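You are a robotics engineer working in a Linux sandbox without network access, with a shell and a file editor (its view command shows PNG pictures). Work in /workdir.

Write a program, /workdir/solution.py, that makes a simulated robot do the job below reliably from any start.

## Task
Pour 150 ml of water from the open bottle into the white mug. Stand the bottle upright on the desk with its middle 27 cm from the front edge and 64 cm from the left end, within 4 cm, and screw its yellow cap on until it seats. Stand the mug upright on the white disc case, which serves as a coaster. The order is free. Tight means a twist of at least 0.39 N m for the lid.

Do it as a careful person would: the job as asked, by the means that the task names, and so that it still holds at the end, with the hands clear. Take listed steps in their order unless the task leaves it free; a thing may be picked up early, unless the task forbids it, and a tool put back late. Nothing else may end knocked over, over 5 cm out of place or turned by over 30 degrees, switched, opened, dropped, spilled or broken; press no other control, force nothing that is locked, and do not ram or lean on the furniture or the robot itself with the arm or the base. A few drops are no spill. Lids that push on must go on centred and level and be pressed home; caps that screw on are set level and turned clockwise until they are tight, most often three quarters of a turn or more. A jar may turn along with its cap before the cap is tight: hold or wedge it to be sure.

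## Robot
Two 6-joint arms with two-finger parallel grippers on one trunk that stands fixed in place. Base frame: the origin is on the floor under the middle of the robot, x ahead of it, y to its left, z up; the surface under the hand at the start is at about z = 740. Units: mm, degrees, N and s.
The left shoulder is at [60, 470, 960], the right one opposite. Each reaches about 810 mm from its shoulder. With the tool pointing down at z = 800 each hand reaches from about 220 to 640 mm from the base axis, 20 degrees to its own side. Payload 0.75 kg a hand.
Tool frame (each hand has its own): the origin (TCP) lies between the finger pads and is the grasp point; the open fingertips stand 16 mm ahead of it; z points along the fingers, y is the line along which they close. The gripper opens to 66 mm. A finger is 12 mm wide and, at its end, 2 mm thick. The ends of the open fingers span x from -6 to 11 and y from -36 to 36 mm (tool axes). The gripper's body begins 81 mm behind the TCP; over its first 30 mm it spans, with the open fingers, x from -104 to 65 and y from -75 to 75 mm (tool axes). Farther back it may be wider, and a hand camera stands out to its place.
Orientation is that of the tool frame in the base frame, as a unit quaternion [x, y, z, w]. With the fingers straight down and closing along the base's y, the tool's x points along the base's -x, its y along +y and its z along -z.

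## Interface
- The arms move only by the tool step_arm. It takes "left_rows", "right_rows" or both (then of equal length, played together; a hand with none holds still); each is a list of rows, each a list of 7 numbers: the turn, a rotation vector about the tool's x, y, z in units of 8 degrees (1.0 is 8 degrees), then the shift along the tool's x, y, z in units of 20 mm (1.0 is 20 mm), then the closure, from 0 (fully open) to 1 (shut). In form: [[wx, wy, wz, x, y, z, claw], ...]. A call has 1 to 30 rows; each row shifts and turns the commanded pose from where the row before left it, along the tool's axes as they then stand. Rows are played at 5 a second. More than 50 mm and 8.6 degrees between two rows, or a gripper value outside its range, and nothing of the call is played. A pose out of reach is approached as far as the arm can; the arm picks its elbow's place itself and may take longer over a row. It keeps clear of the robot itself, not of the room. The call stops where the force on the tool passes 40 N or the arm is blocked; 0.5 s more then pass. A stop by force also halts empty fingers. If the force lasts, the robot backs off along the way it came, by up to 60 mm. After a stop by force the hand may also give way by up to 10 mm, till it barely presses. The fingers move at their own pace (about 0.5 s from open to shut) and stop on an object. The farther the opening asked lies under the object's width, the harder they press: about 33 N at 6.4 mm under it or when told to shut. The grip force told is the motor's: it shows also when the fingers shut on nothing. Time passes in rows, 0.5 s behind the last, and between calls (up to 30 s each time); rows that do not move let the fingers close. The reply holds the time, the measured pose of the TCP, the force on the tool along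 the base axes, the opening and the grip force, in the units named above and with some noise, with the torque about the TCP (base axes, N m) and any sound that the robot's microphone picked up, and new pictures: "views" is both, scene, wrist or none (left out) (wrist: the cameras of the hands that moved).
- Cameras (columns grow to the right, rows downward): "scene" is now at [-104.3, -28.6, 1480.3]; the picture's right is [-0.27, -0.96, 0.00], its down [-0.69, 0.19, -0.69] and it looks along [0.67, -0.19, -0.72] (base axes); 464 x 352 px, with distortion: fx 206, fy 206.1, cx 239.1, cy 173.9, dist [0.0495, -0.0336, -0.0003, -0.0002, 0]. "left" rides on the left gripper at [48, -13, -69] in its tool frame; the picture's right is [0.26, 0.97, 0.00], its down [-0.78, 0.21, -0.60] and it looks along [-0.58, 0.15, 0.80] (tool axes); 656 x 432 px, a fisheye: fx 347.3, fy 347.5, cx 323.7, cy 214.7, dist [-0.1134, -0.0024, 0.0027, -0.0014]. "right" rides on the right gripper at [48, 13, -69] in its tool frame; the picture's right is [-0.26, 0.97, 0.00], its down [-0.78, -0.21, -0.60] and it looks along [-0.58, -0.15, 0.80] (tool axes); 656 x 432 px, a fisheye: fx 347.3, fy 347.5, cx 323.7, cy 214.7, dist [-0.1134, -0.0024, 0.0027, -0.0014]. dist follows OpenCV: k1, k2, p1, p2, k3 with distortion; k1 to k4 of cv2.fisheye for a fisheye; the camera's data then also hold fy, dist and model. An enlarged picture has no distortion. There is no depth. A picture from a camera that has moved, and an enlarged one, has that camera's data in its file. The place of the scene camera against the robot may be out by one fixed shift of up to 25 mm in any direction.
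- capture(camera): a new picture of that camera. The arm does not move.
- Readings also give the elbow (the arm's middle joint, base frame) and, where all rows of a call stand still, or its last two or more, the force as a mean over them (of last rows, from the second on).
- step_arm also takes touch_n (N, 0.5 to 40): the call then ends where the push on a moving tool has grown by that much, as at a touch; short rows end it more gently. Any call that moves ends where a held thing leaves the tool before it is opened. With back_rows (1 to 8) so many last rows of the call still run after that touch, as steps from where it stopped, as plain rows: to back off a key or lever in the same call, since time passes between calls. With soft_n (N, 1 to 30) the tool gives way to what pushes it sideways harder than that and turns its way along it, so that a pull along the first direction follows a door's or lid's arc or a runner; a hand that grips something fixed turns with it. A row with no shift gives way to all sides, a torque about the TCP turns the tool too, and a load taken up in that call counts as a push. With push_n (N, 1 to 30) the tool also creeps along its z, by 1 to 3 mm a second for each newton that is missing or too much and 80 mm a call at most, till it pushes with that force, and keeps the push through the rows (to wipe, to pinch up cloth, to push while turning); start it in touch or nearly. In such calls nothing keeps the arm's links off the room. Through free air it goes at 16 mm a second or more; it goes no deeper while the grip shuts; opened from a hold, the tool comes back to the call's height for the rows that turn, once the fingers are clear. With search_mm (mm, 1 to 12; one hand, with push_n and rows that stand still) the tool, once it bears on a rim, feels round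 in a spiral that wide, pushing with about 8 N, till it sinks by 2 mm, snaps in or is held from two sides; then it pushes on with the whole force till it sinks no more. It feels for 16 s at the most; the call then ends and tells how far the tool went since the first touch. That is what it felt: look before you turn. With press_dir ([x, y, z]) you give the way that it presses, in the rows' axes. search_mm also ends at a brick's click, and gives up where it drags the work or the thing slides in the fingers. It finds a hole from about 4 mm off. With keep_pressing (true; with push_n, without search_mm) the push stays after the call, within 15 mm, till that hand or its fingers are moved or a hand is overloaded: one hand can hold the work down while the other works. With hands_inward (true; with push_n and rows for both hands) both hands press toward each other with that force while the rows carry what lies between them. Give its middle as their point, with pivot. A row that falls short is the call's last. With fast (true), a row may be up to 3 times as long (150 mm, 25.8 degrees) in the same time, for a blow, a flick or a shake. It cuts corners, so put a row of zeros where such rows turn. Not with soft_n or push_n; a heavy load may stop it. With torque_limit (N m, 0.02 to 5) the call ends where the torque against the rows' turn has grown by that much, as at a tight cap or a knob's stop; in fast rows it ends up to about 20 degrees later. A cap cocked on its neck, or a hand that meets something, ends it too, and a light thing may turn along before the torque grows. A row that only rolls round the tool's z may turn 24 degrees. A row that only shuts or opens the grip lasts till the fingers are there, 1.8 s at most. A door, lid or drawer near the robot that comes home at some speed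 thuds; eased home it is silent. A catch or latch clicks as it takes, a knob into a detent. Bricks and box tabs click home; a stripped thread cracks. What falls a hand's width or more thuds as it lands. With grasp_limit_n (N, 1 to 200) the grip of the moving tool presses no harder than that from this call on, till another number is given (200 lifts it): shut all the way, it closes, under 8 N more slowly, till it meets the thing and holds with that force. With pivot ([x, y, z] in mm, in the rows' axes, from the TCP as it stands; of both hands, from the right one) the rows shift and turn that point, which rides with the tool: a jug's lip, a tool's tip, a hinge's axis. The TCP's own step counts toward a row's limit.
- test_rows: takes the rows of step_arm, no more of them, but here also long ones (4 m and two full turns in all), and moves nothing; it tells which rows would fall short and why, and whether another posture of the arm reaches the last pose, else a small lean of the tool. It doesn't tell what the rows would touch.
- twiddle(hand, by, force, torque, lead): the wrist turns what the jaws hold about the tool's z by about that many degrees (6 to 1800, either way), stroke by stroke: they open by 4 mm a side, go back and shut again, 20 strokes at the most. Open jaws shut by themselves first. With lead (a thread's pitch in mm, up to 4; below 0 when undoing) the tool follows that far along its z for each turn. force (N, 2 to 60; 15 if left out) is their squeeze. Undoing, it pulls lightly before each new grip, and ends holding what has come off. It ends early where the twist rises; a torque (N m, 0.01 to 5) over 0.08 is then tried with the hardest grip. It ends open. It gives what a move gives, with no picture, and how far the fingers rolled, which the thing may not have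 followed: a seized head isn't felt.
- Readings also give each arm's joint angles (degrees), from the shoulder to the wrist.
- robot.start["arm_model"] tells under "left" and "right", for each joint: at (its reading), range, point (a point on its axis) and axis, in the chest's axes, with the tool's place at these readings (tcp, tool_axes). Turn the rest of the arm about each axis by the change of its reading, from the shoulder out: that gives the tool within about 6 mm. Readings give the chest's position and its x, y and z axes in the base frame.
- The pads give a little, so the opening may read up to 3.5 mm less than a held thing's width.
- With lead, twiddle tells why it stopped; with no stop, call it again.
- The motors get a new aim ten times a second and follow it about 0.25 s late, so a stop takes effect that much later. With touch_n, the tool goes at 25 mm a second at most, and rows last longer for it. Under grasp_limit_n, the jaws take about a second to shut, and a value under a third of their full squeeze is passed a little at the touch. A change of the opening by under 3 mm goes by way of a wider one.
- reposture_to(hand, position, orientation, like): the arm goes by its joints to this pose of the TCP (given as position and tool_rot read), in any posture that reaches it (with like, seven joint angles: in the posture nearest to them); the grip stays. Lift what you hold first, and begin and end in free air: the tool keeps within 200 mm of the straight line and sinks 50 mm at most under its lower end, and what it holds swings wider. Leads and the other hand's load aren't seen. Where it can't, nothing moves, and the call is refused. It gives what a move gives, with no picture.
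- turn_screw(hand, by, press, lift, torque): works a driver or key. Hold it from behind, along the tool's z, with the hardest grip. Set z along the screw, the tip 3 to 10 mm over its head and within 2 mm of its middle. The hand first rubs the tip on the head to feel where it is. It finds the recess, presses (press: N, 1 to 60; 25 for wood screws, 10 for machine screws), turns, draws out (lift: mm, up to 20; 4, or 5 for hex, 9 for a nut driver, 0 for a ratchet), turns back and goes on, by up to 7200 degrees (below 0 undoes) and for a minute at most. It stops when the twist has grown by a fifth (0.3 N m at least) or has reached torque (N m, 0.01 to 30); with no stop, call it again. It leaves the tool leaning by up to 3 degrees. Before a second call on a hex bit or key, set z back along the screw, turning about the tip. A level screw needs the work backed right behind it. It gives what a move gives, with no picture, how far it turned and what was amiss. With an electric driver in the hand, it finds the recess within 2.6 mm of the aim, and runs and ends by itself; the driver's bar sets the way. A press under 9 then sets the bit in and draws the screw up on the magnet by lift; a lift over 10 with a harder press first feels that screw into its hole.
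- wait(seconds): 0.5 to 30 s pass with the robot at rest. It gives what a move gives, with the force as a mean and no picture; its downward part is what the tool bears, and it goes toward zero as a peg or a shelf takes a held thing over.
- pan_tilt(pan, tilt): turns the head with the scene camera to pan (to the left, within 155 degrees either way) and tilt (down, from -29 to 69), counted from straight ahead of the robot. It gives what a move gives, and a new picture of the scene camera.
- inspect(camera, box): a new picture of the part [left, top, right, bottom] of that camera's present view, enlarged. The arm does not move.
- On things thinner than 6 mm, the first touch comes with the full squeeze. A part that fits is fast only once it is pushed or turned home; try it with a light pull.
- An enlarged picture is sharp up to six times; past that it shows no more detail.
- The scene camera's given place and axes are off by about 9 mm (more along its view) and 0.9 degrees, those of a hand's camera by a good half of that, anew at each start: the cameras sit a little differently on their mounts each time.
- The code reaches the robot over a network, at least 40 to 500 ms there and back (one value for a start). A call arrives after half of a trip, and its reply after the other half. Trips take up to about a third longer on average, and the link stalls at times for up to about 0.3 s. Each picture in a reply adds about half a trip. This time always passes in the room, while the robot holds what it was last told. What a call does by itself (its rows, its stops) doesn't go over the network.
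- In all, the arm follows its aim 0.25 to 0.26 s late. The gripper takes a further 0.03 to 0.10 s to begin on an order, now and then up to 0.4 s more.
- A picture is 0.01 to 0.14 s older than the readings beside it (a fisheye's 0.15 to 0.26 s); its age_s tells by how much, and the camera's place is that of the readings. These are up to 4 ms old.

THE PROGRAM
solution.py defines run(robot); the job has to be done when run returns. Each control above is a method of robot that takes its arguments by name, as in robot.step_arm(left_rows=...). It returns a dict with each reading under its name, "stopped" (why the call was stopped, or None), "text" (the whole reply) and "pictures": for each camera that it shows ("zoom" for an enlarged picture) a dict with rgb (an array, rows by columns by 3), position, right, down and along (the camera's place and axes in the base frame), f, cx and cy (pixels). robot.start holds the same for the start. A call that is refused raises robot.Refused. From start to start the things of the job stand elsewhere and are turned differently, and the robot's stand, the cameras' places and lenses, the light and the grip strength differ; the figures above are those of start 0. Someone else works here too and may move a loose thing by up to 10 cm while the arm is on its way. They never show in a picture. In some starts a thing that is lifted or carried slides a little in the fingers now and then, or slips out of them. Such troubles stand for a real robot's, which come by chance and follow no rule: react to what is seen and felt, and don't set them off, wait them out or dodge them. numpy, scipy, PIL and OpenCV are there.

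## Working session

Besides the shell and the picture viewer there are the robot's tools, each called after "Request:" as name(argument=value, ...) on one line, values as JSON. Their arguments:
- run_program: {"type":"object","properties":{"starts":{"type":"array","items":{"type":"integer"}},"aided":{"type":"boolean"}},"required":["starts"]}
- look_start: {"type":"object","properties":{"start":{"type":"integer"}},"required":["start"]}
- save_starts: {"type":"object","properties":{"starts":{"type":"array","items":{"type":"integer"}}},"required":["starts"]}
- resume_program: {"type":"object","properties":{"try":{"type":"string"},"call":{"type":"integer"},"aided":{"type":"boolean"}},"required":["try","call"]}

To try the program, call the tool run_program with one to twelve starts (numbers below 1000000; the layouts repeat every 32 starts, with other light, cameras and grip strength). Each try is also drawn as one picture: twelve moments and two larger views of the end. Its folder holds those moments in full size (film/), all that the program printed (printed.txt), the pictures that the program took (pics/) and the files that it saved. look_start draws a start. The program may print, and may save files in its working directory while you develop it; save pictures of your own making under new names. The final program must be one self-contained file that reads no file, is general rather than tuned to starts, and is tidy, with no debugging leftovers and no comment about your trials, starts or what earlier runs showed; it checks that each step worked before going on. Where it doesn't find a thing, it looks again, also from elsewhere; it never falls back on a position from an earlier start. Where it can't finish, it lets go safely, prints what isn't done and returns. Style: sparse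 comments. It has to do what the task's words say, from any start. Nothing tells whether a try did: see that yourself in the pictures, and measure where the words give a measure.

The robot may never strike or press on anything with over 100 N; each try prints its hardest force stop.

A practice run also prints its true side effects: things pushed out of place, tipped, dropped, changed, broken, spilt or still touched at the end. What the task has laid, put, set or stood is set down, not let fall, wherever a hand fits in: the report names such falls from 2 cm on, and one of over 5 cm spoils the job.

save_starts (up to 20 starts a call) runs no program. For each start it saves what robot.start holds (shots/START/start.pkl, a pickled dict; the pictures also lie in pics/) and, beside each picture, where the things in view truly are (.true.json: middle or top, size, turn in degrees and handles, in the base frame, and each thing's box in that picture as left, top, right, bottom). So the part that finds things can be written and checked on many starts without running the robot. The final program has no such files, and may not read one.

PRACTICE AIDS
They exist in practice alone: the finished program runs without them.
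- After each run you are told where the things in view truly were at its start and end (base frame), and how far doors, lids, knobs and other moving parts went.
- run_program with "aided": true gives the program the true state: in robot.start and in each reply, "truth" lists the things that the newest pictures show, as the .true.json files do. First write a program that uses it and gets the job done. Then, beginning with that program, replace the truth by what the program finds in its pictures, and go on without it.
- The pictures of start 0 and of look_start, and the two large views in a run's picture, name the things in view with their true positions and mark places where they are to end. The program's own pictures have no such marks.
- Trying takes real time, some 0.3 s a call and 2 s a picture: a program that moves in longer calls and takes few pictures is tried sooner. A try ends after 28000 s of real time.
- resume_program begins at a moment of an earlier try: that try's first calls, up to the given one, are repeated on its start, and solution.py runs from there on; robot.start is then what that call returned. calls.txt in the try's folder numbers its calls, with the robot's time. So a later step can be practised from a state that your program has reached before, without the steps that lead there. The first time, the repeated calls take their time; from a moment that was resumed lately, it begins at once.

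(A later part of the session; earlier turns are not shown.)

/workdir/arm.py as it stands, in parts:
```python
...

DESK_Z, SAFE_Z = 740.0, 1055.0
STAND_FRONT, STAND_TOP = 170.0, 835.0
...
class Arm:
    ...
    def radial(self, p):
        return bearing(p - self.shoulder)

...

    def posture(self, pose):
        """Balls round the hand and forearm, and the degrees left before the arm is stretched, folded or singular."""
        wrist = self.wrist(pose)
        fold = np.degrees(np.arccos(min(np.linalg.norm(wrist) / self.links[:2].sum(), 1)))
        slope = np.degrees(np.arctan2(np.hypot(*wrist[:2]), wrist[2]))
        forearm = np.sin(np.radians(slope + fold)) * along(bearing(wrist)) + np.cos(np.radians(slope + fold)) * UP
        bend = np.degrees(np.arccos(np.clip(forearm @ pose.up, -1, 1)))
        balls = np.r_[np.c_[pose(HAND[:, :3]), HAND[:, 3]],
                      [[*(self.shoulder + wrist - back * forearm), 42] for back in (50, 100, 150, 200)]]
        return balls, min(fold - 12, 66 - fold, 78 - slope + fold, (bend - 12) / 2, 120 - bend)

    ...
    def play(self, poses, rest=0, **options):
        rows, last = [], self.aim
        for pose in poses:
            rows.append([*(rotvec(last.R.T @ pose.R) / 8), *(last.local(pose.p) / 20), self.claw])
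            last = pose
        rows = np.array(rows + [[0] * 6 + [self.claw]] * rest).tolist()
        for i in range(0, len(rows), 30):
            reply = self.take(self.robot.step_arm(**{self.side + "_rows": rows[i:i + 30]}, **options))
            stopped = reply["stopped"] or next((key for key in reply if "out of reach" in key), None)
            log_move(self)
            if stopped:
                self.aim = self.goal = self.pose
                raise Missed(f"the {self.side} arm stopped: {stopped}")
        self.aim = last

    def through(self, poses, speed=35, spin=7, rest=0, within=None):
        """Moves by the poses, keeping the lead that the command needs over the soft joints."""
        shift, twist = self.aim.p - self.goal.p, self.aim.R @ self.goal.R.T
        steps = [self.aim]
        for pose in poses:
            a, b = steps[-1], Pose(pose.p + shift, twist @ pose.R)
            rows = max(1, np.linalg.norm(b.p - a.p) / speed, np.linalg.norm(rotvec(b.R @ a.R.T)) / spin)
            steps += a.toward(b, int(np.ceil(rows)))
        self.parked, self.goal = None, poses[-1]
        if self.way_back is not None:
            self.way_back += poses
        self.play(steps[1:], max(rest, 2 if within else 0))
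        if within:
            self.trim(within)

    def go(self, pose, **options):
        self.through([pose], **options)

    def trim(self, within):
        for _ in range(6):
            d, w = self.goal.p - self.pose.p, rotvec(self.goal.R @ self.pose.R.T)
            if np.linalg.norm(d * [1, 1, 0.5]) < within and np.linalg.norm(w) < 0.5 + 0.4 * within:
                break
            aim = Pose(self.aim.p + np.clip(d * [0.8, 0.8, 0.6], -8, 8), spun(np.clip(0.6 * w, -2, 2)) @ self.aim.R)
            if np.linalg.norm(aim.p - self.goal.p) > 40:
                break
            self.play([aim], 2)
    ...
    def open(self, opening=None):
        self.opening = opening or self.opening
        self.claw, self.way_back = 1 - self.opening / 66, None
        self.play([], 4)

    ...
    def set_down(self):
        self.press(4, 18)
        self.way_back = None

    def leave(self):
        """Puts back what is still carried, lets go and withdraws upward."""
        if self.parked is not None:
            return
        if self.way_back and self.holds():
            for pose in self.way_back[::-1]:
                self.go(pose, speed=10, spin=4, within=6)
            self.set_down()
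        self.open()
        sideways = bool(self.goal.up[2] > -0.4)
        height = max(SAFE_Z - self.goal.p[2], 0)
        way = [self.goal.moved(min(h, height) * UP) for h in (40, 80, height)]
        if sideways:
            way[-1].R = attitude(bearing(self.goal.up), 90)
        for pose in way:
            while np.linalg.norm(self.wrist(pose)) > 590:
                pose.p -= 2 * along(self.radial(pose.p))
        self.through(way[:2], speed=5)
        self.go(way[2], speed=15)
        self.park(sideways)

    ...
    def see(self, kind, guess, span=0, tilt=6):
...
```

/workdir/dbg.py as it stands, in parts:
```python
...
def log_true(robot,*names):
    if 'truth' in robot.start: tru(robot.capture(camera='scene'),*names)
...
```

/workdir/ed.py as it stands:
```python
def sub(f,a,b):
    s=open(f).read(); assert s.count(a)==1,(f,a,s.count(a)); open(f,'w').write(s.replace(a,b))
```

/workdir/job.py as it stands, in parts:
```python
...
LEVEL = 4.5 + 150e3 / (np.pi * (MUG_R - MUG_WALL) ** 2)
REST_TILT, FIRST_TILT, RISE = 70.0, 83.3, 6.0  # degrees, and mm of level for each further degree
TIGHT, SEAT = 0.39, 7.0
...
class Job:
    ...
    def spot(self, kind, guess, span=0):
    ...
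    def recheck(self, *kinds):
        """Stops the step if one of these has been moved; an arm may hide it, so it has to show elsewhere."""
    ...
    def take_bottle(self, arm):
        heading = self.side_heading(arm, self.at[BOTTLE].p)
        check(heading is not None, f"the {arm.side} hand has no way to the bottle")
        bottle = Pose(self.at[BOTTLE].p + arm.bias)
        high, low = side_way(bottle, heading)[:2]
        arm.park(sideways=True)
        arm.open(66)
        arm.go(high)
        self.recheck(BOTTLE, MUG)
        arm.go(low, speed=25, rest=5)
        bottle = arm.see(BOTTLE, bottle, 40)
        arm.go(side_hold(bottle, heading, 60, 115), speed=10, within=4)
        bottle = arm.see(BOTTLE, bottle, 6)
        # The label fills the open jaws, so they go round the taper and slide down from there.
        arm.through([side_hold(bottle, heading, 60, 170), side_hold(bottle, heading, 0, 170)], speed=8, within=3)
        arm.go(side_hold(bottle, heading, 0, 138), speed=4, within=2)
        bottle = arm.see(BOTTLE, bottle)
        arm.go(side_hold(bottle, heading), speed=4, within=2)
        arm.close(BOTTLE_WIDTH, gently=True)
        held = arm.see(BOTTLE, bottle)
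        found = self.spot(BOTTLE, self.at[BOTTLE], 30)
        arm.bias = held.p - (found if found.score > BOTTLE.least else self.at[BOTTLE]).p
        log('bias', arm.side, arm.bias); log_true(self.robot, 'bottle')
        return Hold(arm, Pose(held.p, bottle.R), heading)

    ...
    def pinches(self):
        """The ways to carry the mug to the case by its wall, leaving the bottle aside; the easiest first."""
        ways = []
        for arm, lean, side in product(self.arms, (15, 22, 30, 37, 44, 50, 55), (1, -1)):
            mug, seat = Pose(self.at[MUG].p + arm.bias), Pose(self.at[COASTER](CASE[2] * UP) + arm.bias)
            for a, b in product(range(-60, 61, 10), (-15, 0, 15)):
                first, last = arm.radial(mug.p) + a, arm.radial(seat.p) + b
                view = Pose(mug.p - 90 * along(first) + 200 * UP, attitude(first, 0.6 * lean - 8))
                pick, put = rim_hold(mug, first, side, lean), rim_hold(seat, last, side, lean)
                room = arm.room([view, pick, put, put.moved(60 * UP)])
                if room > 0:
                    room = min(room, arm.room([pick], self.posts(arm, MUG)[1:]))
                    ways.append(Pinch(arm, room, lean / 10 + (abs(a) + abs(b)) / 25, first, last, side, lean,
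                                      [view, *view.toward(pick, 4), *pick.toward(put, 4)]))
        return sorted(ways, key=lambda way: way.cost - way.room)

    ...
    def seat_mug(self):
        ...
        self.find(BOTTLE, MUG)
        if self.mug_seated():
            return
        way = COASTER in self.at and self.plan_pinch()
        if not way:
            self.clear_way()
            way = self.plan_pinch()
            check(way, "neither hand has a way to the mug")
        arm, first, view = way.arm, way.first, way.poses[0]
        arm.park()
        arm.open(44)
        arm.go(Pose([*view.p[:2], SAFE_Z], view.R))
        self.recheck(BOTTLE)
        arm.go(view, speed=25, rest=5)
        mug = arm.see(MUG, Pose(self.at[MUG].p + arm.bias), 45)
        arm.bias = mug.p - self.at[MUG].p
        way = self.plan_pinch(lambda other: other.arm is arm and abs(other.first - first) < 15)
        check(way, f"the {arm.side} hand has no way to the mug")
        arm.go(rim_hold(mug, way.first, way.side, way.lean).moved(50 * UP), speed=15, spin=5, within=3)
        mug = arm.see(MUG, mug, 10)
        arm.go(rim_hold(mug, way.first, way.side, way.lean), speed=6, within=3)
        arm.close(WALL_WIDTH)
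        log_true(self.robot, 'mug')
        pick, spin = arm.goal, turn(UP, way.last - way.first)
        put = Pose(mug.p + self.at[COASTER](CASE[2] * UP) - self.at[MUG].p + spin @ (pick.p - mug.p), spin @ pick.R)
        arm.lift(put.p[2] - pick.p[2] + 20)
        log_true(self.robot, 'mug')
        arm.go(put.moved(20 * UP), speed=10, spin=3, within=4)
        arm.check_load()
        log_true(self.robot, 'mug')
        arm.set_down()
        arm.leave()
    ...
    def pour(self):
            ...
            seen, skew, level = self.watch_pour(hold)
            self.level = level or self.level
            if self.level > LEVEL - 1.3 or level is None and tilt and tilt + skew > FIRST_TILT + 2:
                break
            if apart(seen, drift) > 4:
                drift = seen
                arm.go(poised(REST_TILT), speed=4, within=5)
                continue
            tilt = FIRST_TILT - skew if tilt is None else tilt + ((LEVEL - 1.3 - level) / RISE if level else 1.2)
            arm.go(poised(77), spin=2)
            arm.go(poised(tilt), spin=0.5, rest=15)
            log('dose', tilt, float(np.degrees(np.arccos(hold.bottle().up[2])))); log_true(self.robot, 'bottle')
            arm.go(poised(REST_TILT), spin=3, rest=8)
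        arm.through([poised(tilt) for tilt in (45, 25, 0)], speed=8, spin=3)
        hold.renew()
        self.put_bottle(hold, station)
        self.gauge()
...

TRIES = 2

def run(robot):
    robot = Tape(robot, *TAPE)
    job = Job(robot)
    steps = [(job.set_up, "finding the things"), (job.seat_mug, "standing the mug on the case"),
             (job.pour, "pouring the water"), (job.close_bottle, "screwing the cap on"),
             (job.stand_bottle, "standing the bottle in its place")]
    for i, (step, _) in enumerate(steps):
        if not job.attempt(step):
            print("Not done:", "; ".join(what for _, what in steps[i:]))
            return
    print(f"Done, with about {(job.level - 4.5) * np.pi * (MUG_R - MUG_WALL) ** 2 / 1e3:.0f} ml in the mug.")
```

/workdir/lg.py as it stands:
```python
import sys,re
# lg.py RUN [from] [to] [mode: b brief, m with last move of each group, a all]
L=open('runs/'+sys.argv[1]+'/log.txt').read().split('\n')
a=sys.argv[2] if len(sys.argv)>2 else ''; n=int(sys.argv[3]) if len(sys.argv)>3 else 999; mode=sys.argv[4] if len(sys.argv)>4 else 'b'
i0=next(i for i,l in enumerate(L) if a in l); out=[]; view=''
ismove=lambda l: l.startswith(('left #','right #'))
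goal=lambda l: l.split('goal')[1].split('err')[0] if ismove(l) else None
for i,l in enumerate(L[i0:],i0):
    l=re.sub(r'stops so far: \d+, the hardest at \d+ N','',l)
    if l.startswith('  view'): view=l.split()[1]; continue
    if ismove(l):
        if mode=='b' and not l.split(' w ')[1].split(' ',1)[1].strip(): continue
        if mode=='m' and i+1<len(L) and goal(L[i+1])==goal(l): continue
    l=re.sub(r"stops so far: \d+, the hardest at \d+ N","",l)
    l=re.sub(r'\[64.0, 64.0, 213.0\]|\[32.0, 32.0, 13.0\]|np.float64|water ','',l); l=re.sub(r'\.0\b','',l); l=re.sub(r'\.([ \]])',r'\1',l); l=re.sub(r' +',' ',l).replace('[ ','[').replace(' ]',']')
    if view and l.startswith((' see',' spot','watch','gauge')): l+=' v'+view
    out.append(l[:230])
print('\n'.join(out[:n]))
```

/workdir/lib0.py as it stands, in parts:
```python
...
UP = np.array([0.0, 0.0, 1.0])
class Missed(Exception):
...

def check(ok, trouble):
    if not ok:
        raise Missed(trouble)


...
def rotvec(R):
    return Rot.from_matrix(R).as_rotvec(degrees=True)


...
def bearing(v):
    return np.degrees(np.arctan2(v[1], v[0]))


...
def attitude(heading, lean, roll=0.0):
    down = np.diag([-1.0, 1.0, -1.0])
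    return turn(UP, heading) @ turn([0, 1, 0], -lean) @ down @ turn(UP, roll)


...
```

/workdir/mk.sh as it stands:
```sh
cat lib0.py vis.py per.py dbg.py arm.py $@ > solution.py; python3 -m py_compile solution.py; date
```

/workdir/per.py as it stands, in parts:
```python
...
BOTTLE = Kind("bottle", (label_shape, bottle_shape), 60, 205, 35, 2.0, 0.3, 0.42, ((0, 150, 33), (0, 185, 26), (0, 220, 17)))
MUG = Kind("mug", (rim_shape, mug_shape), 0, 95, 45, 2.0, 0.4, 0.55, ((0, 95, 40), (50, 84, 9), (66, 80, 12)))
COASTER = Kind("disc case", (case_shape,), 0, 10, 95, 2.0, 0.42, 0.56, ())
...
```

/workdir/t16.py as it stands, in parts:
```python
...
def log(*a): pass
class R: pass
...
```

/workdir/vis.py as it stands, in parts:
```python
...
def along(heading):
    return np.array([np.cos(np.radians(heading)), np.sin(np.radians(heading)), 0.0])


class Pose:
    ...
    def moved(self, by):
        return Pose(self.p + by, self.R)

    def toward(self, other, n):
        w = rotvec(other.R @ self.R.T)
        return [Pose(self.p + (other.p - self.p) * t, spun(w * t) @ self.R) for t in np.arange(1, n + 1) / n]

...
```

```bash
cd /workdir && cat > p4.py <<'E'
from ed import sub
sub('arm.py','''    def posture(self, pose):''','''    def drawn_in(self, pose):
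        wrist = self.wrist(pose)
        excess = np.hypot(*wrist[:2]) - np.sqrt(EASY_REACH ** 2 - wrist[2] ** 2)
        return pose.moved(-max(excess, 0) * along(bearing(wrist)))

    def posture(self, pose):''')
sub('arm.py','DESK_Z, SAFE_Z = 740.0, 1055.0','DESK_Z, SAFE_Z, EASY_REACH = 740.0, 1055.0, 585.0')
sub('arm.py','''        for pose in way:
            while np.linalg.norm(self.wrist(pose)) > 590:
                pose.p -= 2 * along(self.radial(pose.p))
''','''        way = [self.drawn_in(pose) for pose in way]
''')
sub('arm.py','min(fold - 12, 66 - fold,','min((fold - 12) / 2, 66 - fold,')
sub('arm.py','''                raise Missed(f"the {self.side} arm stopped: {stopped}")''','''                raise (Jolted if "force" in stopped else Missed)(f"the {self.side} arm stopped: {stopped}")''')
sub('lib0.py','''def check(ok''','''class Jolted(Missed):
    pass


def check(ok''')
sub('arm.py','''    def through(self, poses, speed=35, spin=7, rest=0, within=None):
        """Moves by the poses, keeping the lead that the command needs over the soft joints."""
        shift, twist = self.aim.p - self.goal.p, self.aim.R @ self.goal.R.T
        steps = [self.aim]
        for pose in poses:
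            a, b = steps[-1], Pose(pose.p + shift, twist @ pose.R)
            rows = max(1, np.linalg.norm(b.p - a.p) / speed, np.linalg.norm(rotvec(b.R @ a.R.T)) / spin)
            steps += a.toward(b, int(np.ceil(rows)))
        self.parked, self.goal = None, poses[-1]
        if self.way_back is not None:
            self.way_back += poses
        self.play(steps[1:], max(rest, 2 if within else 0))
        if within:
            self.trim(within)

    def go(self, pose, **options):
        self.through([pose], **options)
''','''    def through(self, poses, speed=35, spin=7, rest=0, within=None):
        """Moves by the poses, keeping the lead that the command needs over the soft joints."""
        shift, twist = self.aim.p - self.goal.p, self.aim.R @ self.goal.R.T
        steps = [self.aim]
        for pose in poses:
            a, b = steps[-1], Pose(pose.p + shift, twist @ pose.R)
            rows = max(1, np.linalg.norm(b.p - a.p) / speed, np.linalg.norm(rotvec(b.R @ a.R.T)) / spin)
            steps += a.toward(b, int(np.ceil(rows)))
        self.parked, self.goal = None, poses[-1]
        self.play(steps[1:], max(rest, 2 if within else 0))
        if self.way_back is not None:
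            self.way_back += poses
        if within:
            self.trim(within)

    def go(self, pose, **options):
        downward = pose.p[2] < self.goal.p[2] - 3
        try:
            self.through([pose], **options)
        except Jolted:
            # Far out, the joints' friction alone can read as a force that stops the arm.
            if downward:
                raise
            log('JOLT')
            self.through([pose], **options)
''')
sub('job.py','''                view = Pose(mug.p - 90 * along(first) + 200 * UP, attitude(first, 0.6 * lean - 8))
''','''                view = Pose(mug.p - 90 * along(first) + 200 * UP, attitude(first, 0.6 * lean - 8))
                high = arm.drawn_in(Pose([*view.p[:2], SAFE_Z], view.R))
''')
sub('job.py','''[view, *view.toward(pick, 4), *pick.toward(put, 4)]))''','''[high, *high.toward(view, 2), *view.toward(pick, 4), *pick.toward(put, 4)]))''')
sub('job.py','''        arm, first, view = way.arm, way.first, way.poses[0]
''','''        arm, first, (high, _, view) = way.arm, way.first, way.poses[:3]
''')
sub('job.py','''        arm.go(Pose([*view.p[:2], SAFE_Z], view.R))
        self.recheck(BOTTLE)
        arm.go(view, speed=25, rest=5)
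        mug = arm.see(MUG, Pose(self.at[MUG].p + arm.bias), 45)
''','''        arm.go(high)
        self.recheck(BOTTLE, MUG)
        arm.go(view, speed=25, rest=5)
        mug = arm.see(MUG, Pose(self.at[MUG].p + arm.bias), 55)
        log_true(self.robot, 'mug'); log('at', self.at[MUG].p, self.spot(MUG, self.at[MUG], 20).p)
''')
sub('job.py','''        log_true(self.robot, 'mug')
        pick, spin''','''        log_true(self.robot, 'mug'); log('at', self.at[MUG].p, self.spot(MUG, self.at[MUG], 20).p, self.spot(COASTER, self.at[COASTER]).p)
        pick, spin''')
sub('job.py','''        log_true(self.robot, 'mug')
        arm.set_down()''','''        log_true(self.robot, 'mug'); log('at', self.at[COASTER].p, self.spot(MUG, Pose(self.at[COASTER].p + 30 * UP), 25).p)
        arm.set_down()''')
sub('job.py','bottle = arm.see(BOTTLE, bottle, 40)','bottle = arm.see(BOTTLE, bottle, 55)')
sub('job.py','REST_TILT, FIRST_TILT, RISE = 70.0, 83.3, 6.0','REST_TILT, FIRST_TILT, RISE = 70.0, 83.3, 9.0')
sub('job.py','((LEVEL - 1.3 - level) / RISE if level else 1.2)','((LEVEL - 0.5 - level) / RISE if level else 1.0)')
sub('job.py','''             (job.stand_bottle, "standing the bottle in its place")]''','''             (job.seat_mug, "checking the mug"), (job.stand_bottle, "standing the bottle in its place")]''')
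sub('job.py','TRIES = 2','TRIES = 3')
E
python3 p4.py && python3 t16.py | cut -c1-110 && sh mk.sh job.py
```

```text
0 [0 0] ('l', 11, 10, 0, -1, 37) h 40 st [-70.  80.] 30 -20 G 0 0 d 503 1.2s
1 [ 50 -50] clear h 20 to [-90.  10.] ('r', 13, 30, 0, -1, 37) h 50 st [-70.  80.] 30 -10 G 0 10 d 490 2.5s
2 [0 0] ('l', 10, 10, 0, -1, 37) h 30 st [-70.  80.] 30 -20 G 0 0 d 502 1.2s
3 [ 50 -50] ('r', 11, -20, 0, 1, 37) h 10 st [-70.  80.] 30 -10 G 0 10 d 490 0.8s
4 [0 0] clear h 30 to [0. 0.] ('l', 18, -20, 0, 1, 37) h 40 st [-70.  80.] 30 -20 G 0 0 d 502 2.7s
5 [ 0 50] clear h 10 to [0. 0.] ('l', 18, -20, 0, 1, 30) h 30 st [-120.   80.] 30 -40 G 0 -10 d 524 2.7s
6 [ 0 50] clear h 10 to [0. 0.] ('l', 15, 0, 15, 1, 22) h 30 st [-120.   80.] 30 -40 G 0 -10 d 524 2.8s
7 [ 0 50] ('l', 15, 0, -15, -1, 22) h 20 st [-120.   80.] 30 -40 G 0 -10 d 524 1.5s
8 [0 0] ('l', 18, -20, 0, 1, 37) h 40 st [-70.  80.] 30 -20 G 0 0 d 503 1.1s
9 [  0 -50] clear h 30 to [0. 0.] ('r', 14, -20, 0, 1, 30) h 40 st [-70.  80.] 40 -20 G 0 0 d 460 2.5s
10 [ 0 50] clear h 10 to [0. 0.] ('l', 18, -20, 0, 1, 30) h 30 st [-120.   80.] 30 -40 G 0 -10 d 524 2.6s
11 [0 0] ('l', 18, -50, 0, -1, 37) h 30 st [-70.  80.] 30 -20 G 0 0 d 502 1.2s
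12 [0 0] clear h 20 to [0. 0.] ('l', 18, 20, 0, -1, 37) h 40 st [-70.  80.] 30 -20 G 0 0 d 502 2.8s
13 [0 0] clear h 10 to [0. 0.] ('l', 14, 10, 0, -1, 37) h 40 st [-70.  80.] 30 -20 G 0 0 d 503 2.6s
14 [  0 -50] clear h 30 to [0. 0.] ('l', 13, -30, -15, -1, 44) h 40 st [-70.  80.] 40 -20 G 0 -10 d 461 2.5s
15 [0 0] ('l', 10, 20, 0, -1, 37) h 30 st [-70.  80.] 30 -20 G 0 0 d 503 1.1s
16 [0 0] ('l', 16, 20, 0, -1, 37) h 30 st [-70.  80.] 30 -20 G 0 0 d 502 1.1s
17 [0 0] clear h 20 to [0. 0.] ('l', 17, 20, 0, -1, 37) h 40 st [-70.  80.] 30 -20 G 0 0 d 502 2.6s
18 [0 0] ('l', 14, 10, 0, -1, 37) h 40 st [-70.  80.] 30 -20 G 0 0 d 503 1.3s
19 [0 0] clear h 30 to [0. 0.] ('l', 14, -30, 0, -1, 37) h 40 st [-70.  80.] 30 -20 G 0 0 d 502 2.7s
20 [ 0 50] ('l', 15, -10, -15, -1, 22) h 20 st [-120.   80.] 30 -40 G 0 -10 d 524 1.4s
21 [  0 -50] clear h 30 to [0. 0.] ('r', 15, -20, 15, 1, 22) h 40 st [-70.  80.] 40 -20 G 0 0 d 460 2.5s
22 [0 0] ('l', 15, 30, 0, 1, 37) h 30 st [-70.  80.] 30 -20 G 0 0 d 502 1.2s
23 [0 0] ('l', 17, -60, 0, 1, 37) h 20 st [-70.  80.] 30 -20 G 0 0 d 502 1.1s
24 [0 0] clear h 20 to [0. 0.] ('l', 17, -20, 0, 1, 37) h 40 st [-70.  80.] 30 -20 G 0 0 d 503 2.5s
25 [  0 -50] ('r', 18, -40, -15, 1, 37) h 30 st [-70.  80.] 40 -20 G 0 -10 d 460 1.2s
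26 [  0 -50] ('r', 19, -20, 0, 1, 30) h 40 st [-70.  80.] 40 -20 G 0 -10 d 461 1.2s
27 [ 50 -50] clear h 20 to [0. 0.] ('r', 6, -20, 0, 1, 37) h 40 st [-70.  80.] 30 -10 G 0 10 d 491 2.0s
28 [  0 -50] clear h 30 to [0. 0.] ('r', 15, 0, 0, 1, 30) h 40 st [-70.  80.] 40 -20 G 0 0 d 460 2.7s
29 [ 0 50] ('l', 19, 20, 0, -1, 30) h 0 st [-120.   80.] 30 -40 G 0 -10 d 524 1.5s
30 [0 0] clear h 20 to [0. 0.] ('l', 16, -20, 0, 1, 37) h 40 st [-70.  80.] 30 -20 G 0 0 d 502 2.7s
31 [  0 -50] clear h 30 to [0. 0.] ('r', 15, 0, 15, 1, 22) h 40 st [-70.  80.] 40 -20 G 0 0 d 460 2.7s
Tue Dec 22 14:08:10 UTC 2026
```

Request:
run_program(starts=[27,1,3,4,6,7,11,12,14,15,16,19], aided=true)

```text
start 27: the program ran to its end; ended at 348 s after 234 calls; force stops 2, the hardest at 40 N; side effects: none; picture: runs/021_start27/film.png
truly, at the start (base frame, mm): water bottle middle [461.0, -87.0, 846.0], turned -56.0 degrees; mug middle [475.0, 37.0, 787.0], turned -90.0 degrees; left desk end top [515.0, -155.0, 740.0], turned -90.0 degrees; sealed white disc case middle [590.0, -50.0, 745.0], turned -90.0 degrees; lid middle [360.0, -250.0, 746.0], turned -90.0 degrees
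truly, at the end (base frame, mm): water bottle middle [436.0, -200.0, 846.0], turned -116.0 degrees; mug middle [629.0, -63.0, 798.0], turned -37.0 degrees; left desk end top [515.0, -155.0, 740.0], turned -90.0 degrees; sealed white disc case middle [579.0, -93.0, 745.0], turned -89.0 degrees; keyboard middle [515.0, -500.0, 753.0], turned -88.0 degrees; lid middle [360.0, -250.0, 746.0], turned -90.0 degrees
seat_mug: the mug isn't on the middle of the case
seat_mug: the right arm stopped: stopped in row 2 (right hand): the force on the tool passed its limit at 40 N (the readings are from after the stop); the commanded pose is now the measured one
seat_mug: the disc case has been moved
Not done: standing the mug on the case; pouring the water; screwing the cap on; checking the mug; standing the bottle in its place

start 1: the program ran to its end; ended at 628 s after 387 calls; force stops 0; side effects: none; picture: runs/021_start1/film.png
truly, at the start (base frame, mm): water bottle middle [455.0, -94.0, 846.0], turned -3.0 degrees; mug middle [452.0, 26.0, 787.0], turned 88.0 degrees; left desk end top [515.0, -155.0, 740.0], turned -90.0 degrees; sealed white disc case middle [590.0, -50.0, 745.0], turned -90.0 degrees; lid middle [360.0, -250.0, 746.0], turned -90.0 degrees; sponge middle [638.0, -260.0, 756.0]
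truly, at the end (base frame, mm): water bottle middle [385.0, -84.0, 846.0], turned -61.0 degrees; mug middle [592.0, -25.0, 798.0], turned 105.0 degrees; left desk end top [515.0, -155.0, 740.0], turned -90.0 degrees; sealed white disc case middle [592.0, -49.0, 745.0], turned -90.0 degrees; microfibre cloth middle [651.0, 279.0, 743.0], its own corners [[474.0, 437.0, 743.0], [495.0, 114.0, 744.0], [817.0, 128.0, 743.0], [797.0, 450.0, 745.0]], 100% lying open; keyboard middle [515.0, -500.0, 753.0], turned -88.0 degrees; lid middle [362.0, -246.0, 746.0], turned -89.0 degrees
close_bottle: the right hand's camera lost sight of the bottle's neck
close_bottle: the right hand's camera lost sight of the bottle's neck
close_bottle: the right hand's camera lost sight of the bottle's neck
Not done: screwing the cap on; checking the mug; standing the bottle in its place

start 3: the program ran to its end; ended at 431 s after 279 calls; force stops 0; side effects: none; picture: runs/021_start3/film.png
truly, at the start (base frame, mm): water bottle middle [548.0, -182.0, 846.0], turned 15.0 degrees; mug middle [444.0, 21.0, 787.0], turned 166.0 degrees; left desk end top [515.0, -155.0, 740.0], turned -90.0 degrees; sealed white disc case middle [590.0, -50.0, 745.0], turned -90.0 degrees; lid middle [360.0, -250.0, 746.0], turned -90.0 degrees; keyboard middle [515.0, -500.0, 753.0], turned -88.0 degrees; sponge middle [638.0, -260.0, 756.0]
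truly, at the end (base frame, mm): water bottle middle [436.0, -180.0, 846.0], turned 52.0 degrees; mug middle [587.0, -45.0, 798.0], turned -171.0 degrees; left desk end top [515.0, -155.0, 740.0], turned -90.0 degrees; sealed white disc case middle [592.0, -49.0, 745.0], turned -90.0 degrees; lid middle [436.0, -180.0, 950.0], turned 40.0 degrees; microfibre cloth middle [651.0, 279.0, 743.0], its own corners [[474.0, 437.0, 743.0], [495.0, 114.0, 744.0], [817.0, 128.0, 743.0], [797.0, 450.0, 745.0]], 100% lying open; keyboard middle [515.0, -500.0, 753.0], turned -88.0 degrees
Done, with about 155 ml in the mug.

start 4: the program ran to its end; ended at 287 s after 194 calls; force stops 0; side effects: none; picture: runs/021_start4/film.png
truly, at the start (base frame, mm): water bottle middle [391.0, -63.0, 846.0], turned 32.0 degrees; mug middle [376.0, 63.0, 787.0], turned -109.0 degrees; left desk end top [465.0, -105.0, 740.0], turned -90.0 degrees; sealed white disc case middle [540.0, 0.0, 745.0], turned -90.0 degrees; lid middle [310.0, -200.0, 746.0], turned -90.0 degrees; sponge middle [588.0, -210.0, 756.0]; keyboard middle [465.0, -450.0, 753.0], turned -88.0 degrees
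truly, at the end (base frame, mm): water bottle middle [401.0, -120.0, 846.0], turned -2.0 degrees; mug middle [559.0, 18.0, 798.0], turned -7.0 degrees; left desk end top [465.0, -105.0, 740.0], turned -90.0 degrees; sealed white disc case middle [521.0, -4.0, 745.0], turned -91.0 degrees; keyboard middle [465.0, -450.0, 753.0], turned -88.0 degrees; microfibre cloth middle [601.0, 329.0, 743.0], its own corners [[424.0, 487.0, 743.0], [445.0, 164.0, 744.0], [767.0, 178.0, 743.0], [747.0, 500.0, 745.0]], 100% lying open; lid middle [310.0, -200.0, 746.0], turned -90.0 degrees
truly, parts that move: monitor turns from 0 (shut) to -8 (open) degrees: 0 at the start, 0 to 0 on the way, 0 at the end
seat_mug: the mug isn't on the middle of the case
seat_mug: the disc case has been moved
seat_mug: the mug isn't on the middle of the case
Not done: standing the mug on the case; pouring the water; screwing the cap on; checking the mug; standing the bottle in its place

start 6: the program ran to its end; ended at 594 s after 377 calls; force stops 0; side effects: none; picture: runs/021_start6/film.png
truly, at the start (base frame, mm): water bottle middle [394.0, 19.0, 846.0], turned 153.0 degrees; mug middle [394.0, 136.0, 787.0], turned 95.0 degrees; left desk end top [465.0, -55.0, 740.0], turned -90.0 degrees; sealed white disc case middle [540.0, 50.0, 745.0], turned -90.0 degrees; lid middle [310.0, -150.0, 746.0], turned -90.0 degrees; sponge middle [588.0, -160.0, 756.0]; keyboard middle [465.0, -400.0, 753.0], turned -88.0 degrees
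truly, at the end (base frame, mm): water bottle middle [269.0, 2.0, 846.0], turned 140.0 degrees; mug middle [537.0, 55.0, 798.0], turned 127.0 degrees; left desk end top [465.0, -55.0, 740.0], turned -90.0 degrees; sealed white disc case middle [542.0, 48.0, 745.0], turned -90.0 degrees; microfibre cloth middle [601.0, 379.0, 743.0], its own corners [[424.0, 537.0, 743.0], [445.0, 214.0, 744.0], [767.0, 228.0, 743.0], [747.0, 550.0, 745.0]], 100% lying open; keyboard middle [465.0, -400.0, 753.0], turned -88.0 degrees
truly, parts that move: monitor turns from 0 (shut) to -8 (open) degrees: 0 at the start, 0 to 0 on the way, 0 at the end
close_bottle: the right hand's camera lost sight of the bottle's neck
close_bottle: the right hand's camera lost sight of the bottle's neck
close_bottle: the right hand's camera lost sight of the bottle's neck
Not done: screwing the cap on; checking the mug; standing the bottle in its place

start 7: the program ran to its end; ended at 510 s after 284 calls; force stops 0; side effects: none; picture: runs/021_start7/film.png
truly, at the start (base frame, mm): water bottle middle [454.0, -103.0, 846.0], turned -57.0 degrees; mug middle [388.0, 96.0, 787.0], turned 177.0 degrees; left desk end top [465.0, -55.0, 740.0], turned -90.0 degrees; sealed white disc case middle [540.0, 50.0, 745.0], turned -90.0 degrees; lid middle [310.0, -150.0, 746.0], turned -90.0 degrees; sponge middle [588.0, -160.0, 756.0]; keyboard middle [465.0, -400.0, 753.0], turned -88.0 degrees
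truly, at the end (base frame, mm): water bottle middle [407.0, -81.0, 846.0], turned 7.0 degrees; mug middle [538.0, 58.0, 798.0], turned 153.0 degrees; left desk end top [465.0, -55.0, 740.0], turned -90.0 degrees; sealed white disc case middle [543.0, 48.0, 745.0], turned -90.0 degrees; microfibre cloth middle [601.0, 379.0, 743.0], its own corners [[424.0, 537.0, 743.0], [445.0, 214.0, 744.0], [767.0, 228.0, 743.0], [747.0, 550.0, 745.0]], 100% lying open; keyboard middle [465.0, -400.0, 753.0], turned -88.0 degrees; lid middle [407.0, -81.0, 950.0], turned 61.0 degrees
truly, parts that move: monitor turns from 0 (shut) to -8 (open) degrees: 0 at the start, 0 to 0 on the way, 0 at the end; first amplifier level knob turns from 0 (shut) to 270 (open) degrees: 25 at the start, 25 to 25 on the way, 25 at the end
Done, with about 151 ml in the mug.

start 11: the program ran to its end; ended at 414 s after 280 calls; force stops 0; side effects: none; picture: runs/021_start11/film.png
truly, at the start (base frame, mm): water bottle middle [450.0, -131.0, 846.0], turned 50.0 degrees; mug middle [373.0, 52.0, 787.0], turned -142.0 degrees; left desk end top [465.0, -105.0, 740.0], turned -90.0 degrees; sealed white disc case middle [540.0, 0.0, 745.0], turned -90.0 degrees; lid middle [310.0, -200.0, 746.0], turned -90.0 degrees; sponge middle [588.0, -210.0, 756.0]; keyboard middle [465.0, -450.0, 753.0], turned -88.0 degrees
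truly, at the end (base frame, mm): water bottle middle [392.0, -128.0, 846.0], turned 66.0 degrees; mug middle [556.0, -12.0, 798.0], turned -90.0 degrees; left desk end top [465.0, -105.0, 740.0], turned -90.0 degrees; sealed white disc case middle [543.0, -1.0, 745.0], turned -90.0 degrees; microfibre cloth middle [601.0, 329.0, 743.0], its own corners [[424.0, 487.0, 743.0], [445.0, 164.0, 744.0], [767.0, 178.0, 743.0], [747.0, 500.0, 745.0]], 100% lying open; keyboard middle [465.0, -450.0, 753.0], turned -88.0 degrees; lid middle [392.0, -128.0, 950.0], turned 35.0 degrees
truly, parts that move: monitor turns from 0 (shut) to -8 (open) degrees: 0 at the start, 0 to 0 on the way, 0 at the end
Done, with about 162 ml in the mug.

start 12: the program ran to its end; ended at 454 s after 339 calls; force stops 0; side effects: none; picture: runs/021_start12/film.png
truly, at the start (base frame, mm): water bottle middle [404.0, -54.0, 846.0], turned -55.0 degrees; mug middle [381.0, 71.0, 787.0], turned -67.0 degrees; left desk end top [465.0, -105.0, 740.0], turned -90.0 degrees; sealed white disc case middle [540.0, 0.0, 745.0], turned -90.0 degrees; lid middle [310.0, -200.0, 746.0], turned -90.0 degrees; sponge middle [588.0, -210.0, 756.0]
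truly, at the end (base frame, mm): water bottle middle [379.0, -124.0, 846.0], turned -74.0 degrees; mug middle [542.0, -33.0, 798.0], turned -97.0 degrees; left desk end top [465.0, -105.0, 740.0], turned -90.0 degrees; sealed white disc case middle [542.0, -2.0, 745.0], turned -90.0 degrees; microfibre cloth middle [601.0, 329.0, 743.0], its own corners [[424.0, 487.0, 743.0], [445.0, 164.0, 744.0], [767.0, 178.0, 743.0], [747.0, 500.0, 745.0]], 100% lying open; keyboard middle [465.0, -450.0, 753.0], turned -88.0 degrees; lid middle [379.0, -124.0, 950.0], turned 45.0 degrees
truly, parts that move: monitor turns from 0 (shut) to -8 (open) degrees: 0 at the start, 0 to 0 on the way, 0 at the end
Done, with about 149 ml in the mug.

start 14: the program ran to its end; ended at 461 s after 341 calls; force stops 0; side effects: none; picture: runs/021_start14/film.png
truly, at the start (base frame, mm): water bottle middle [406.0, -84.0, 846.0], turned -22.0 degrees; mug middle [414.0, 33.0, 787.0], turned -95.0 degrees; left desk end top [465.0, -155.0, 740.0], turned -90.0 degrees; sealed white disc case middle [540.0, -50.0, 745.0], turned -90.0 degrees; lid middle [310.0, -250.0, 746.0], turned -90.0 degrees
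truly, at the end (base frame, mm): water bottle middle [401.0, -173.0, 846.0], turned -15.0 degrees; mug middle [542.0, -60.0, 798.0], turned -128.0 degrees; left desk end top [465.0, -155.0, 740.0], turned -90.0 degrees; sealed white disc case middle [542.0, -48.0, 745.0], turned -90.0 degrees; lid middle [401.0, -173.0, 950.0], turned 35.0 degrees; microfibre cloth middle [601.0, 279.0, 743.0], its own corners [[424.0, 437.0, 743.0], [445.0, 114.0, 744.0], [767.0, 128.0, 743.0], [747.0, 450.0, 745.0]], 100% lying open; keyboard middle [465.0, -500.0, 753.0], turned -88.0 degrees; sponge middle [588.0, -260.0, 756.0]; black headphones middle [684.0, -400.0, 783.0], turned -90.0 degrees
truly, parts that move: monitor turns from 0 (shut) to -8 (open) degrees: 0 at the start, 0 to 0 on the way, 0 at the end
Done, with about 155 ml in the mug.

start 15: the program ran to its end; ended at 394 s after 297 calls; force stops 0; side effects: none; picture: runs/021_start15/film.png
truly, at the start (base frame, mm): water bottle middle [448.0, -121.0, 846.0], turned 95.0 degrees; mug middle [366.0, 98.0, 787.0], turned 175.0 degrees; sealed white disc case middle [540.0, 0.0, 745.0], turned -90.0 degrees; lid middle [310.0, -200.0, 746.0], turned -90.0 degrees
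truly, at the end (base frame, mm): water bottle middle [397.0, -114.0, 846.0], turned 109.0 degrees; mug middle [547.0, 8.0, 798.0], turned 148.0 degrees; left desk end top [465.0, -105.0, 740.0], turned -90.0 degrees; sealed white disc case middle [542.0, -2.0, 745.0], turned -90.0 degrees; microfibre cloth middle [601.0, 329.0, 743.0], its own corners [[424.0, 487.0, 743.0], [445.0, 164.0, 744.0], [767.0, 178.0, 743.0], [747.0, 500.0, 745.0]], 100% lying open; keyboard middle [465.0, -450.0, 753.0], turned -88.0 degrees; lid middle [397.0, -114.0, 950.0], turned 39.0 degrees
truly, parts that move: monitor turns from 0 (shut) to -8 (open) degrees: 0 at the start, 0 to 0 on the way, 0 at the end
seat_mug: the mug isn't on the middle of the case
Done, with about 152 ml in the mug.

start 16: the program ran to its end; ended at 448 s after 296 calls; force stops 0; side effects: none; picture: runs/021_start16/film.png
truly, at the start (base frame, mm): water bottle middle [464.0, -158.0, 846.0], turned 46.0 degrees; mug middle [384.0, 104.0, 787.0], turned -17.0 degrees; left desk end top [465.0, -105.0, 740.0], turned -90.0 degrees; sealed white disc case middle [540.0, 0.0, 745.0], turned -90.0 degrees; lid middle [310.0, -200.0, 746.0], turned -90.0 degrees; sponge middle [588.0, -210.0, 756.0]
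truly, at the end (base frame, mm): water bottle middle [385.0, -141.0, 846.0], turned 80.0 degrees; mug middle [566.0, -13.0, 798.0], turned -10.0 degrees; left desk end top [465.0, -105.0, 740.0], turned -90.0 degrees; sealed white disc case middle [540.0, -1.0, 745.0], turned -90.0 degrees; microfibre cloth middle [601.0, 329.0, 743.0], its own corners [[424.0, 487.0, 743.0], [445.0, 164.0, 744.0], [767.0, 178.0, 743.0], [747.0, 500.0, 745.0]], 100% lying open; keyboard middle [465.0, -450.0, 753.0], turned -88.0 degrees; lid middle [385.0, -141.0, 950.0], turned 33.0 degrees
truly, parts that move: monitor turns from 0 (shut) to -8 (open) degrees: 0 at the start, 0 to 0 on the way, 0 at the end
Done, with about 151 ml in the mug.

start 19: the program ran to its end; ended at 617 s after 340 calls; force stops 0; side effects: none; picture: runs/021_start19/film.png
truly, at the start (base frame, mm): water bottle middle [387.0, -59.0, 846.0], turned -74.0 degrees; mug middle [378.0, 87.0, 787.0], turned 142.0 degrees; left desk end top [465.0, -105.0, 740.0], turned -90.0 degrees; sealed white disc case middle [540.0, 0.0, 745.0], turned -90.0 degrees; lid middle [310.0, -200.0, 746.0], turned -90.0 degrees
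truly, at the end (base frame, mm): water bottle middle [387.0, -131.0, 846.0], turned -88.0 degrees; mug middle [543.0, -2.0, 798.0], turned 158.0 degrees; left desk end top [465.0, -105.0, 740.0], turned -90.0 degrees; sealed white disc case middle [542.0, -1.0, 745.0], turned -90.0 degrees; microfibre cloth middle [601.0, 329.0, 743.0], its own corners [[424.0, 487.0, 743.0], [445.0, 164.0, 744.0], [767.0, 178.0, 743.0], [747.0, 500.0, 745.0]], 100% lying open; keyboard middle [465.0, -450.0, 753.0], turned -88.0 degrees; lid middle [387.0, -131.0, 950.0], turned 45.0 degrees
truly, parts that move: monitor turns from 0 (shut) to -8 (open) degrees: 0 at the start, 0 to 0 on the way, 0 at the end; first amplifier level knob turns from 0 (shut) to 270 (open) degrees: 25 at the start, 25 to 25 on the way, 25 at the end
Done, with about 149 ml in the mug.
```

```bash
cd /workdir
python3 - <<'E'
import re
L=open('runs/021_start4/log.txt').read().split('\n')
i=[k for k,l in enumerate(L) if l.startswith('pinch (')][0]
print(L[i])
E
python3 lg.py 021_start4 "pinch ('left'" 48 a | cut -c1-170
```

```text
pinch ('left', np.float64(17.0), np.float64(4.0), np.float64(-71.0), np.float64(-44.0), np.float64(1.0), np.float64(37.0))
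pinch ('left', (17), (4), (-71), (-44), (1), (37))
left #74 t 116.7 goal [400 470.1 1099.9] err [0.3 0.3 -4.7] [0.2 0.9 0] F [-8 0 -7] q [0 -3 87 -0 97 0] w 43.8 
left #75 t 119.7 goal [347.5 166.7 1055] err [-1.4 2.9 -5.2] [0.9 0.9 0.4] F [-10 11 -6] q [43 3 89 6 76 -28] w 43.8 
 spot bottle [398.2 -116.1 759.9] 0.6 v36
 spot mug [375.1 81.6 766.2] 0.79 v37
left #78 t 123.2 goal [347.5 166.7 940] err [-1.4 1.3 0.6] [0.2 0.3 0.3] F [1 -1 7] q [44 7 106 8 55 -31] w 43.8 
 see mug [390.1 75.7 747.6] [-2.6 0] 0.65 in tool [-74.2 7.7 119.3] v38
 TRUE mug [376, 63, 787] [116, 78, 95] -109 0 [740, 835] [[358, 12, 795]]
 spot mug [374.8 81.4 766.9] 0.82 v39
at [377.2 81.8 763.8] [377 81.8 763.8]
pinch ('left', (17), (5), (-70), (-29), (1), (37))
left #82 t 128.8 goal [420.7 81.8 891.4] err [-4.9 2.1 -7.8] [0.8 0.8 -0.3] F [-12 8 3] q [42 22 103 37 26 -59] w 43.8 
left #83 t 130.1 goal [420.7 81.8 891.4] err [-0.3 -0.4 -2.7] [0.4 0.2 -0.3] F [-11 8 1] q [42 22 102 37 26 -59] w 43.8 
 see mug [383.5 72 741.4] [-0.1 1] 0.54 in tool [34.8 -38.6 37.5] v40
left #85 t 133.7 goal [418.2 79.6 833.7] err [1.6 -3 2.7] [-0.1 -0.4 -0.1] F [4 -2 5] q [41 29 103 53 22 -75] w 43.8 
left #86 t 135.1 goal [418.2 79.6 833.7] err [-0.2 -0 -0.6] [0.1 0 0.2] F [-2 0 4] q [41 29 103 54 22 -75] w 43.8 
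left #87 t 137 goal [418.2 79.6 833.7] err [-0.4 0.2 -0.5] [-0.2 0.4 0.4] F [-3 0 5] q [41 29 103 54 22 -75] w 6.1 
 TRUE mug [382, 49, 790] [116, 78, 95] -92 3 [739, 841] [[381, -4, 800]]
 spot mug [384.1 71.1 758.9] 0.58 v41
 spot disc case [543.8 4.8 754.1] 0.9 v42
at [377.2 81.8 763.8] [380.6 70.6 763.8] [535.1 4.7 763.8]
left #91 t 140.3 goal [418.2 79.6 863.7] err [-5.9 6.7 -30] [2.2 2.3 -0.2] F [-0 -1 -14] q [41 28 103 46 25 -67] w 6 
left #92 t 141.7 goal [418.2 79.6 863.7] err [-0.9 1.9 -23.3] [1.1 1.3 -0.5] F [2 -3 -10] q [41 28 102 48 25 -69] w 6 
left #93 t 143.1 goal [418.2 79.6 863.7] err [2.2 -0 -13.4] [0.1 0.4 0.1] F [8 -6 -10] q [41 27 102 48 24 -69] w 6 
left #94 t 144.4 goal [418.2 79.6 863.7] err [2.2 -0.8 -4.8] [0.1 -0.2 0.1] F [10 -6 -12] q [41 26 102 46 24 -67] w 6 
 TRUE mug [387, 49, 813] [116, 78, 95] -93 3 [762, 863] [[384, -4, 823]]
left #96 t 149.1 goal [562.7 23.5 863.7] err [2 -1.6 8.3] [-0.9 -1.5 0.4] F [-19 21 -1] q [44 49 58 -17 36 26] w 5 
left #97 t 150.4 goal [562.7 23.5 863.7] err [0.1 -1 4.5] [-0.5 -0.6 0.3] F [-18 19 -2] q [44 49 58 -16 36 26] w 5 
 TRUE mug [568, -18, 817] [116, 78, 95] -49 8 [760, 873] [[602, -58, 830]]
 spot mug [544.6 -0.1 786.5] 0.39 v43
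at [535.3 4.7 763.8] [557.4 -0.1 773.8]
left #100 t 155.6 goal [562.7 23.5 863.7] err [3 -3.3 -9] [-1.4 -1.5 0.4] F [3 -3 6] q [44 50 59 -18 33 28] w 5 
left #101 t 157.4 goal [565.7 20.2 854.7] err [0.3 0.3 -2.2] [0.1 0 0.2] F [1 0 5] q [44 50 59 -18 33 28] w 44 
left #102 t 161.3 goal [565.7 20.2 934.7] err [-2.6 2.2 -38.8] [2.2 2.2 0.2] F [-1 2 -8] q [44 48 53 -14 44 23] w 44 
left #103 t 163.9 goal [549.6 36 1055] err [1.2 -2.5 -37.9] [2 2.1 0] F [-0 -0 -9] q [45 41 43 -11 60 18] w 44 
left #104 t 165.7 goal [400 470.1 1099.9] err [6.4 -1.1 -11.1] [0.2 1.3 -0.1] F [15 -1 6] q [0 -1 86 -0 96 0] w 44 
 TRUE mug [578, -23, 798] [116, 78, 95] -49 0 [750, 845] [[613, -63, 806]]
 TRUE sealed white disc case [539, -1, 745] [142, 125, 10] -90 0 [740, 750]
 spot mug [557.9 -5.5 776.5] 0.86 v45
 spot disc case [542.9 3.7 754.6] 0.87 v46
MISSED the mug isn't on the middle of the case
 TRUE bottle [401, -120, 846] -2 0 [740, 953]
 TRUE mug [578, -23, 798] [116, 78, 95] -49 0 [750, 845] [[613, -63, 806]]
 TRUE lid [310, -200, 746] -90 0 [740, 753]
===== seat_mug
 spot disc case [543 3.7 754.4] 0.86 v48
 spot bottle [399 -116.6 759.5] 0.56 v50
 spot mug [557.8 -5.6 776.6] 0.86 v51
```

```bash
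cd /workdir && for s in 1 6; do python3 lg.py 021_start$s "===== close_bottle" 100 b | grep -E 'neck|bias|rim|TRUE (lid|bottle)|MISSED' | cut -c1-150 | head -22; echo; done
```

```text
bias left [-14.7 5.7 -3]
 TRUE bottle [381, -82, 847] -61 0 [740, 953]
 TRUE lid [361, -249, 747] -90 0 [740, 753]
rim [0.1 0 17.7] [0.2 -0 17.7]
 see bottle's neck [397.7 -85.1 775.2] [0.1 -1.3] 0.19 in tool [-7.1 -2.2 32.9] v91
MISSED the right hand's camera lost sight of the bottle's neck
 TRUE bottle [382, -82, 847] -61 0 [740, 953]
 TRUE lid [407, -88, 998] -78 1 [991, 1005]
bias left [-14.8 6 -3.5]
 TRUE bottle [383, -83, 847] -61 0 [740, 953]
 TRUE lid [360, -247, 747] -90 0 [740, 753]
rim [-0.1 -0 17.6] [-0.1 -0.1 17.6]
 see bottle's neck [386.2 -88.4 745.8] [0.3 -1] 0.16 in tool [-20.4 -2.5 61.1] v110
MISSED the right hand's camera lost sight of the bottle's neck
 TRUE bottle [384, -83, 846] -61 0 [740, 953]
 TRUE lid [409, -88, 997] -78 1 [990, 1004]
bias left [-17.1 7.3 -3.5]
 TRUE bottle [385, -83, 847] -61 0 [740, 953]
 TRUE lid [361, -246, 747] -89 0 [740, 753]
rim [1 -0.1 18] [1 -0.1 17.8]
 see bottle's neck [387.5 -88.7 753.4] [0.4 -1.1] 0.12 in tool [-17.6 -5.6 63.1] v129
MISSED the right hand's camera lost sight of the bottle's neck

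bias left [-1.6 -24.7 -4.8]
 TRUE bottle [268, 6, 847] 140 0 [740, 953]
 TRUE lid [310, -149, 747] -90 0 [740, 753]
rim [1.1 -0.1 17.7] [1.1 -0 17.7]
 see bottle's neck [277.8 -17.3 729.1] [0.3 -0.1] 0.14 in tool [-23 -0.8 86] v86
MISSED the right hand's camera lost sight of the bottle's neck
 TRUE bottle [268, 5, 847] 140 0 [740, 953]
 TRUE lid [301, 1, 1008] -79 2 [1001, 1015]
bias left [1 -21.4 -6.2]
 TRUE bottle [267, 5, 847] 140 0 [740, 953]
 TRUE lid [311, -147, 747] -89 0 [740, 753]
rim [1.9 -0.1 20.7] [2 -0.1 20.5]
 see bottle's neck [291.7 -9.8 762.4] [0.1 0.1] 0.07 in tool [-6.6 0 47.2] v105
MISSED the right hand's camera lost sight of the bottle's neck
 TRUE bottle [268, 4, 846] 140 0 [740, 953]
 TRUE lid [301, 4, 1000] -78 2 [993, 1007]
bias left [0 -21.7 -6.3]
 TRUE bottle [269, 3, 847] 140 0 [740, 953]
 TRUE lid [313, -142, 747] -89 0 [740, 753]
rim [2.1 -0 17.9] [2.2 -0 17.8]
 see bottle's neck [280.1 -19.3 726.4] [0.1 0.2] 0.14 in tool [-21.2 -1.1 88.7] v126
MISSED the right hand's camera lost sight of the bottle's neck
```

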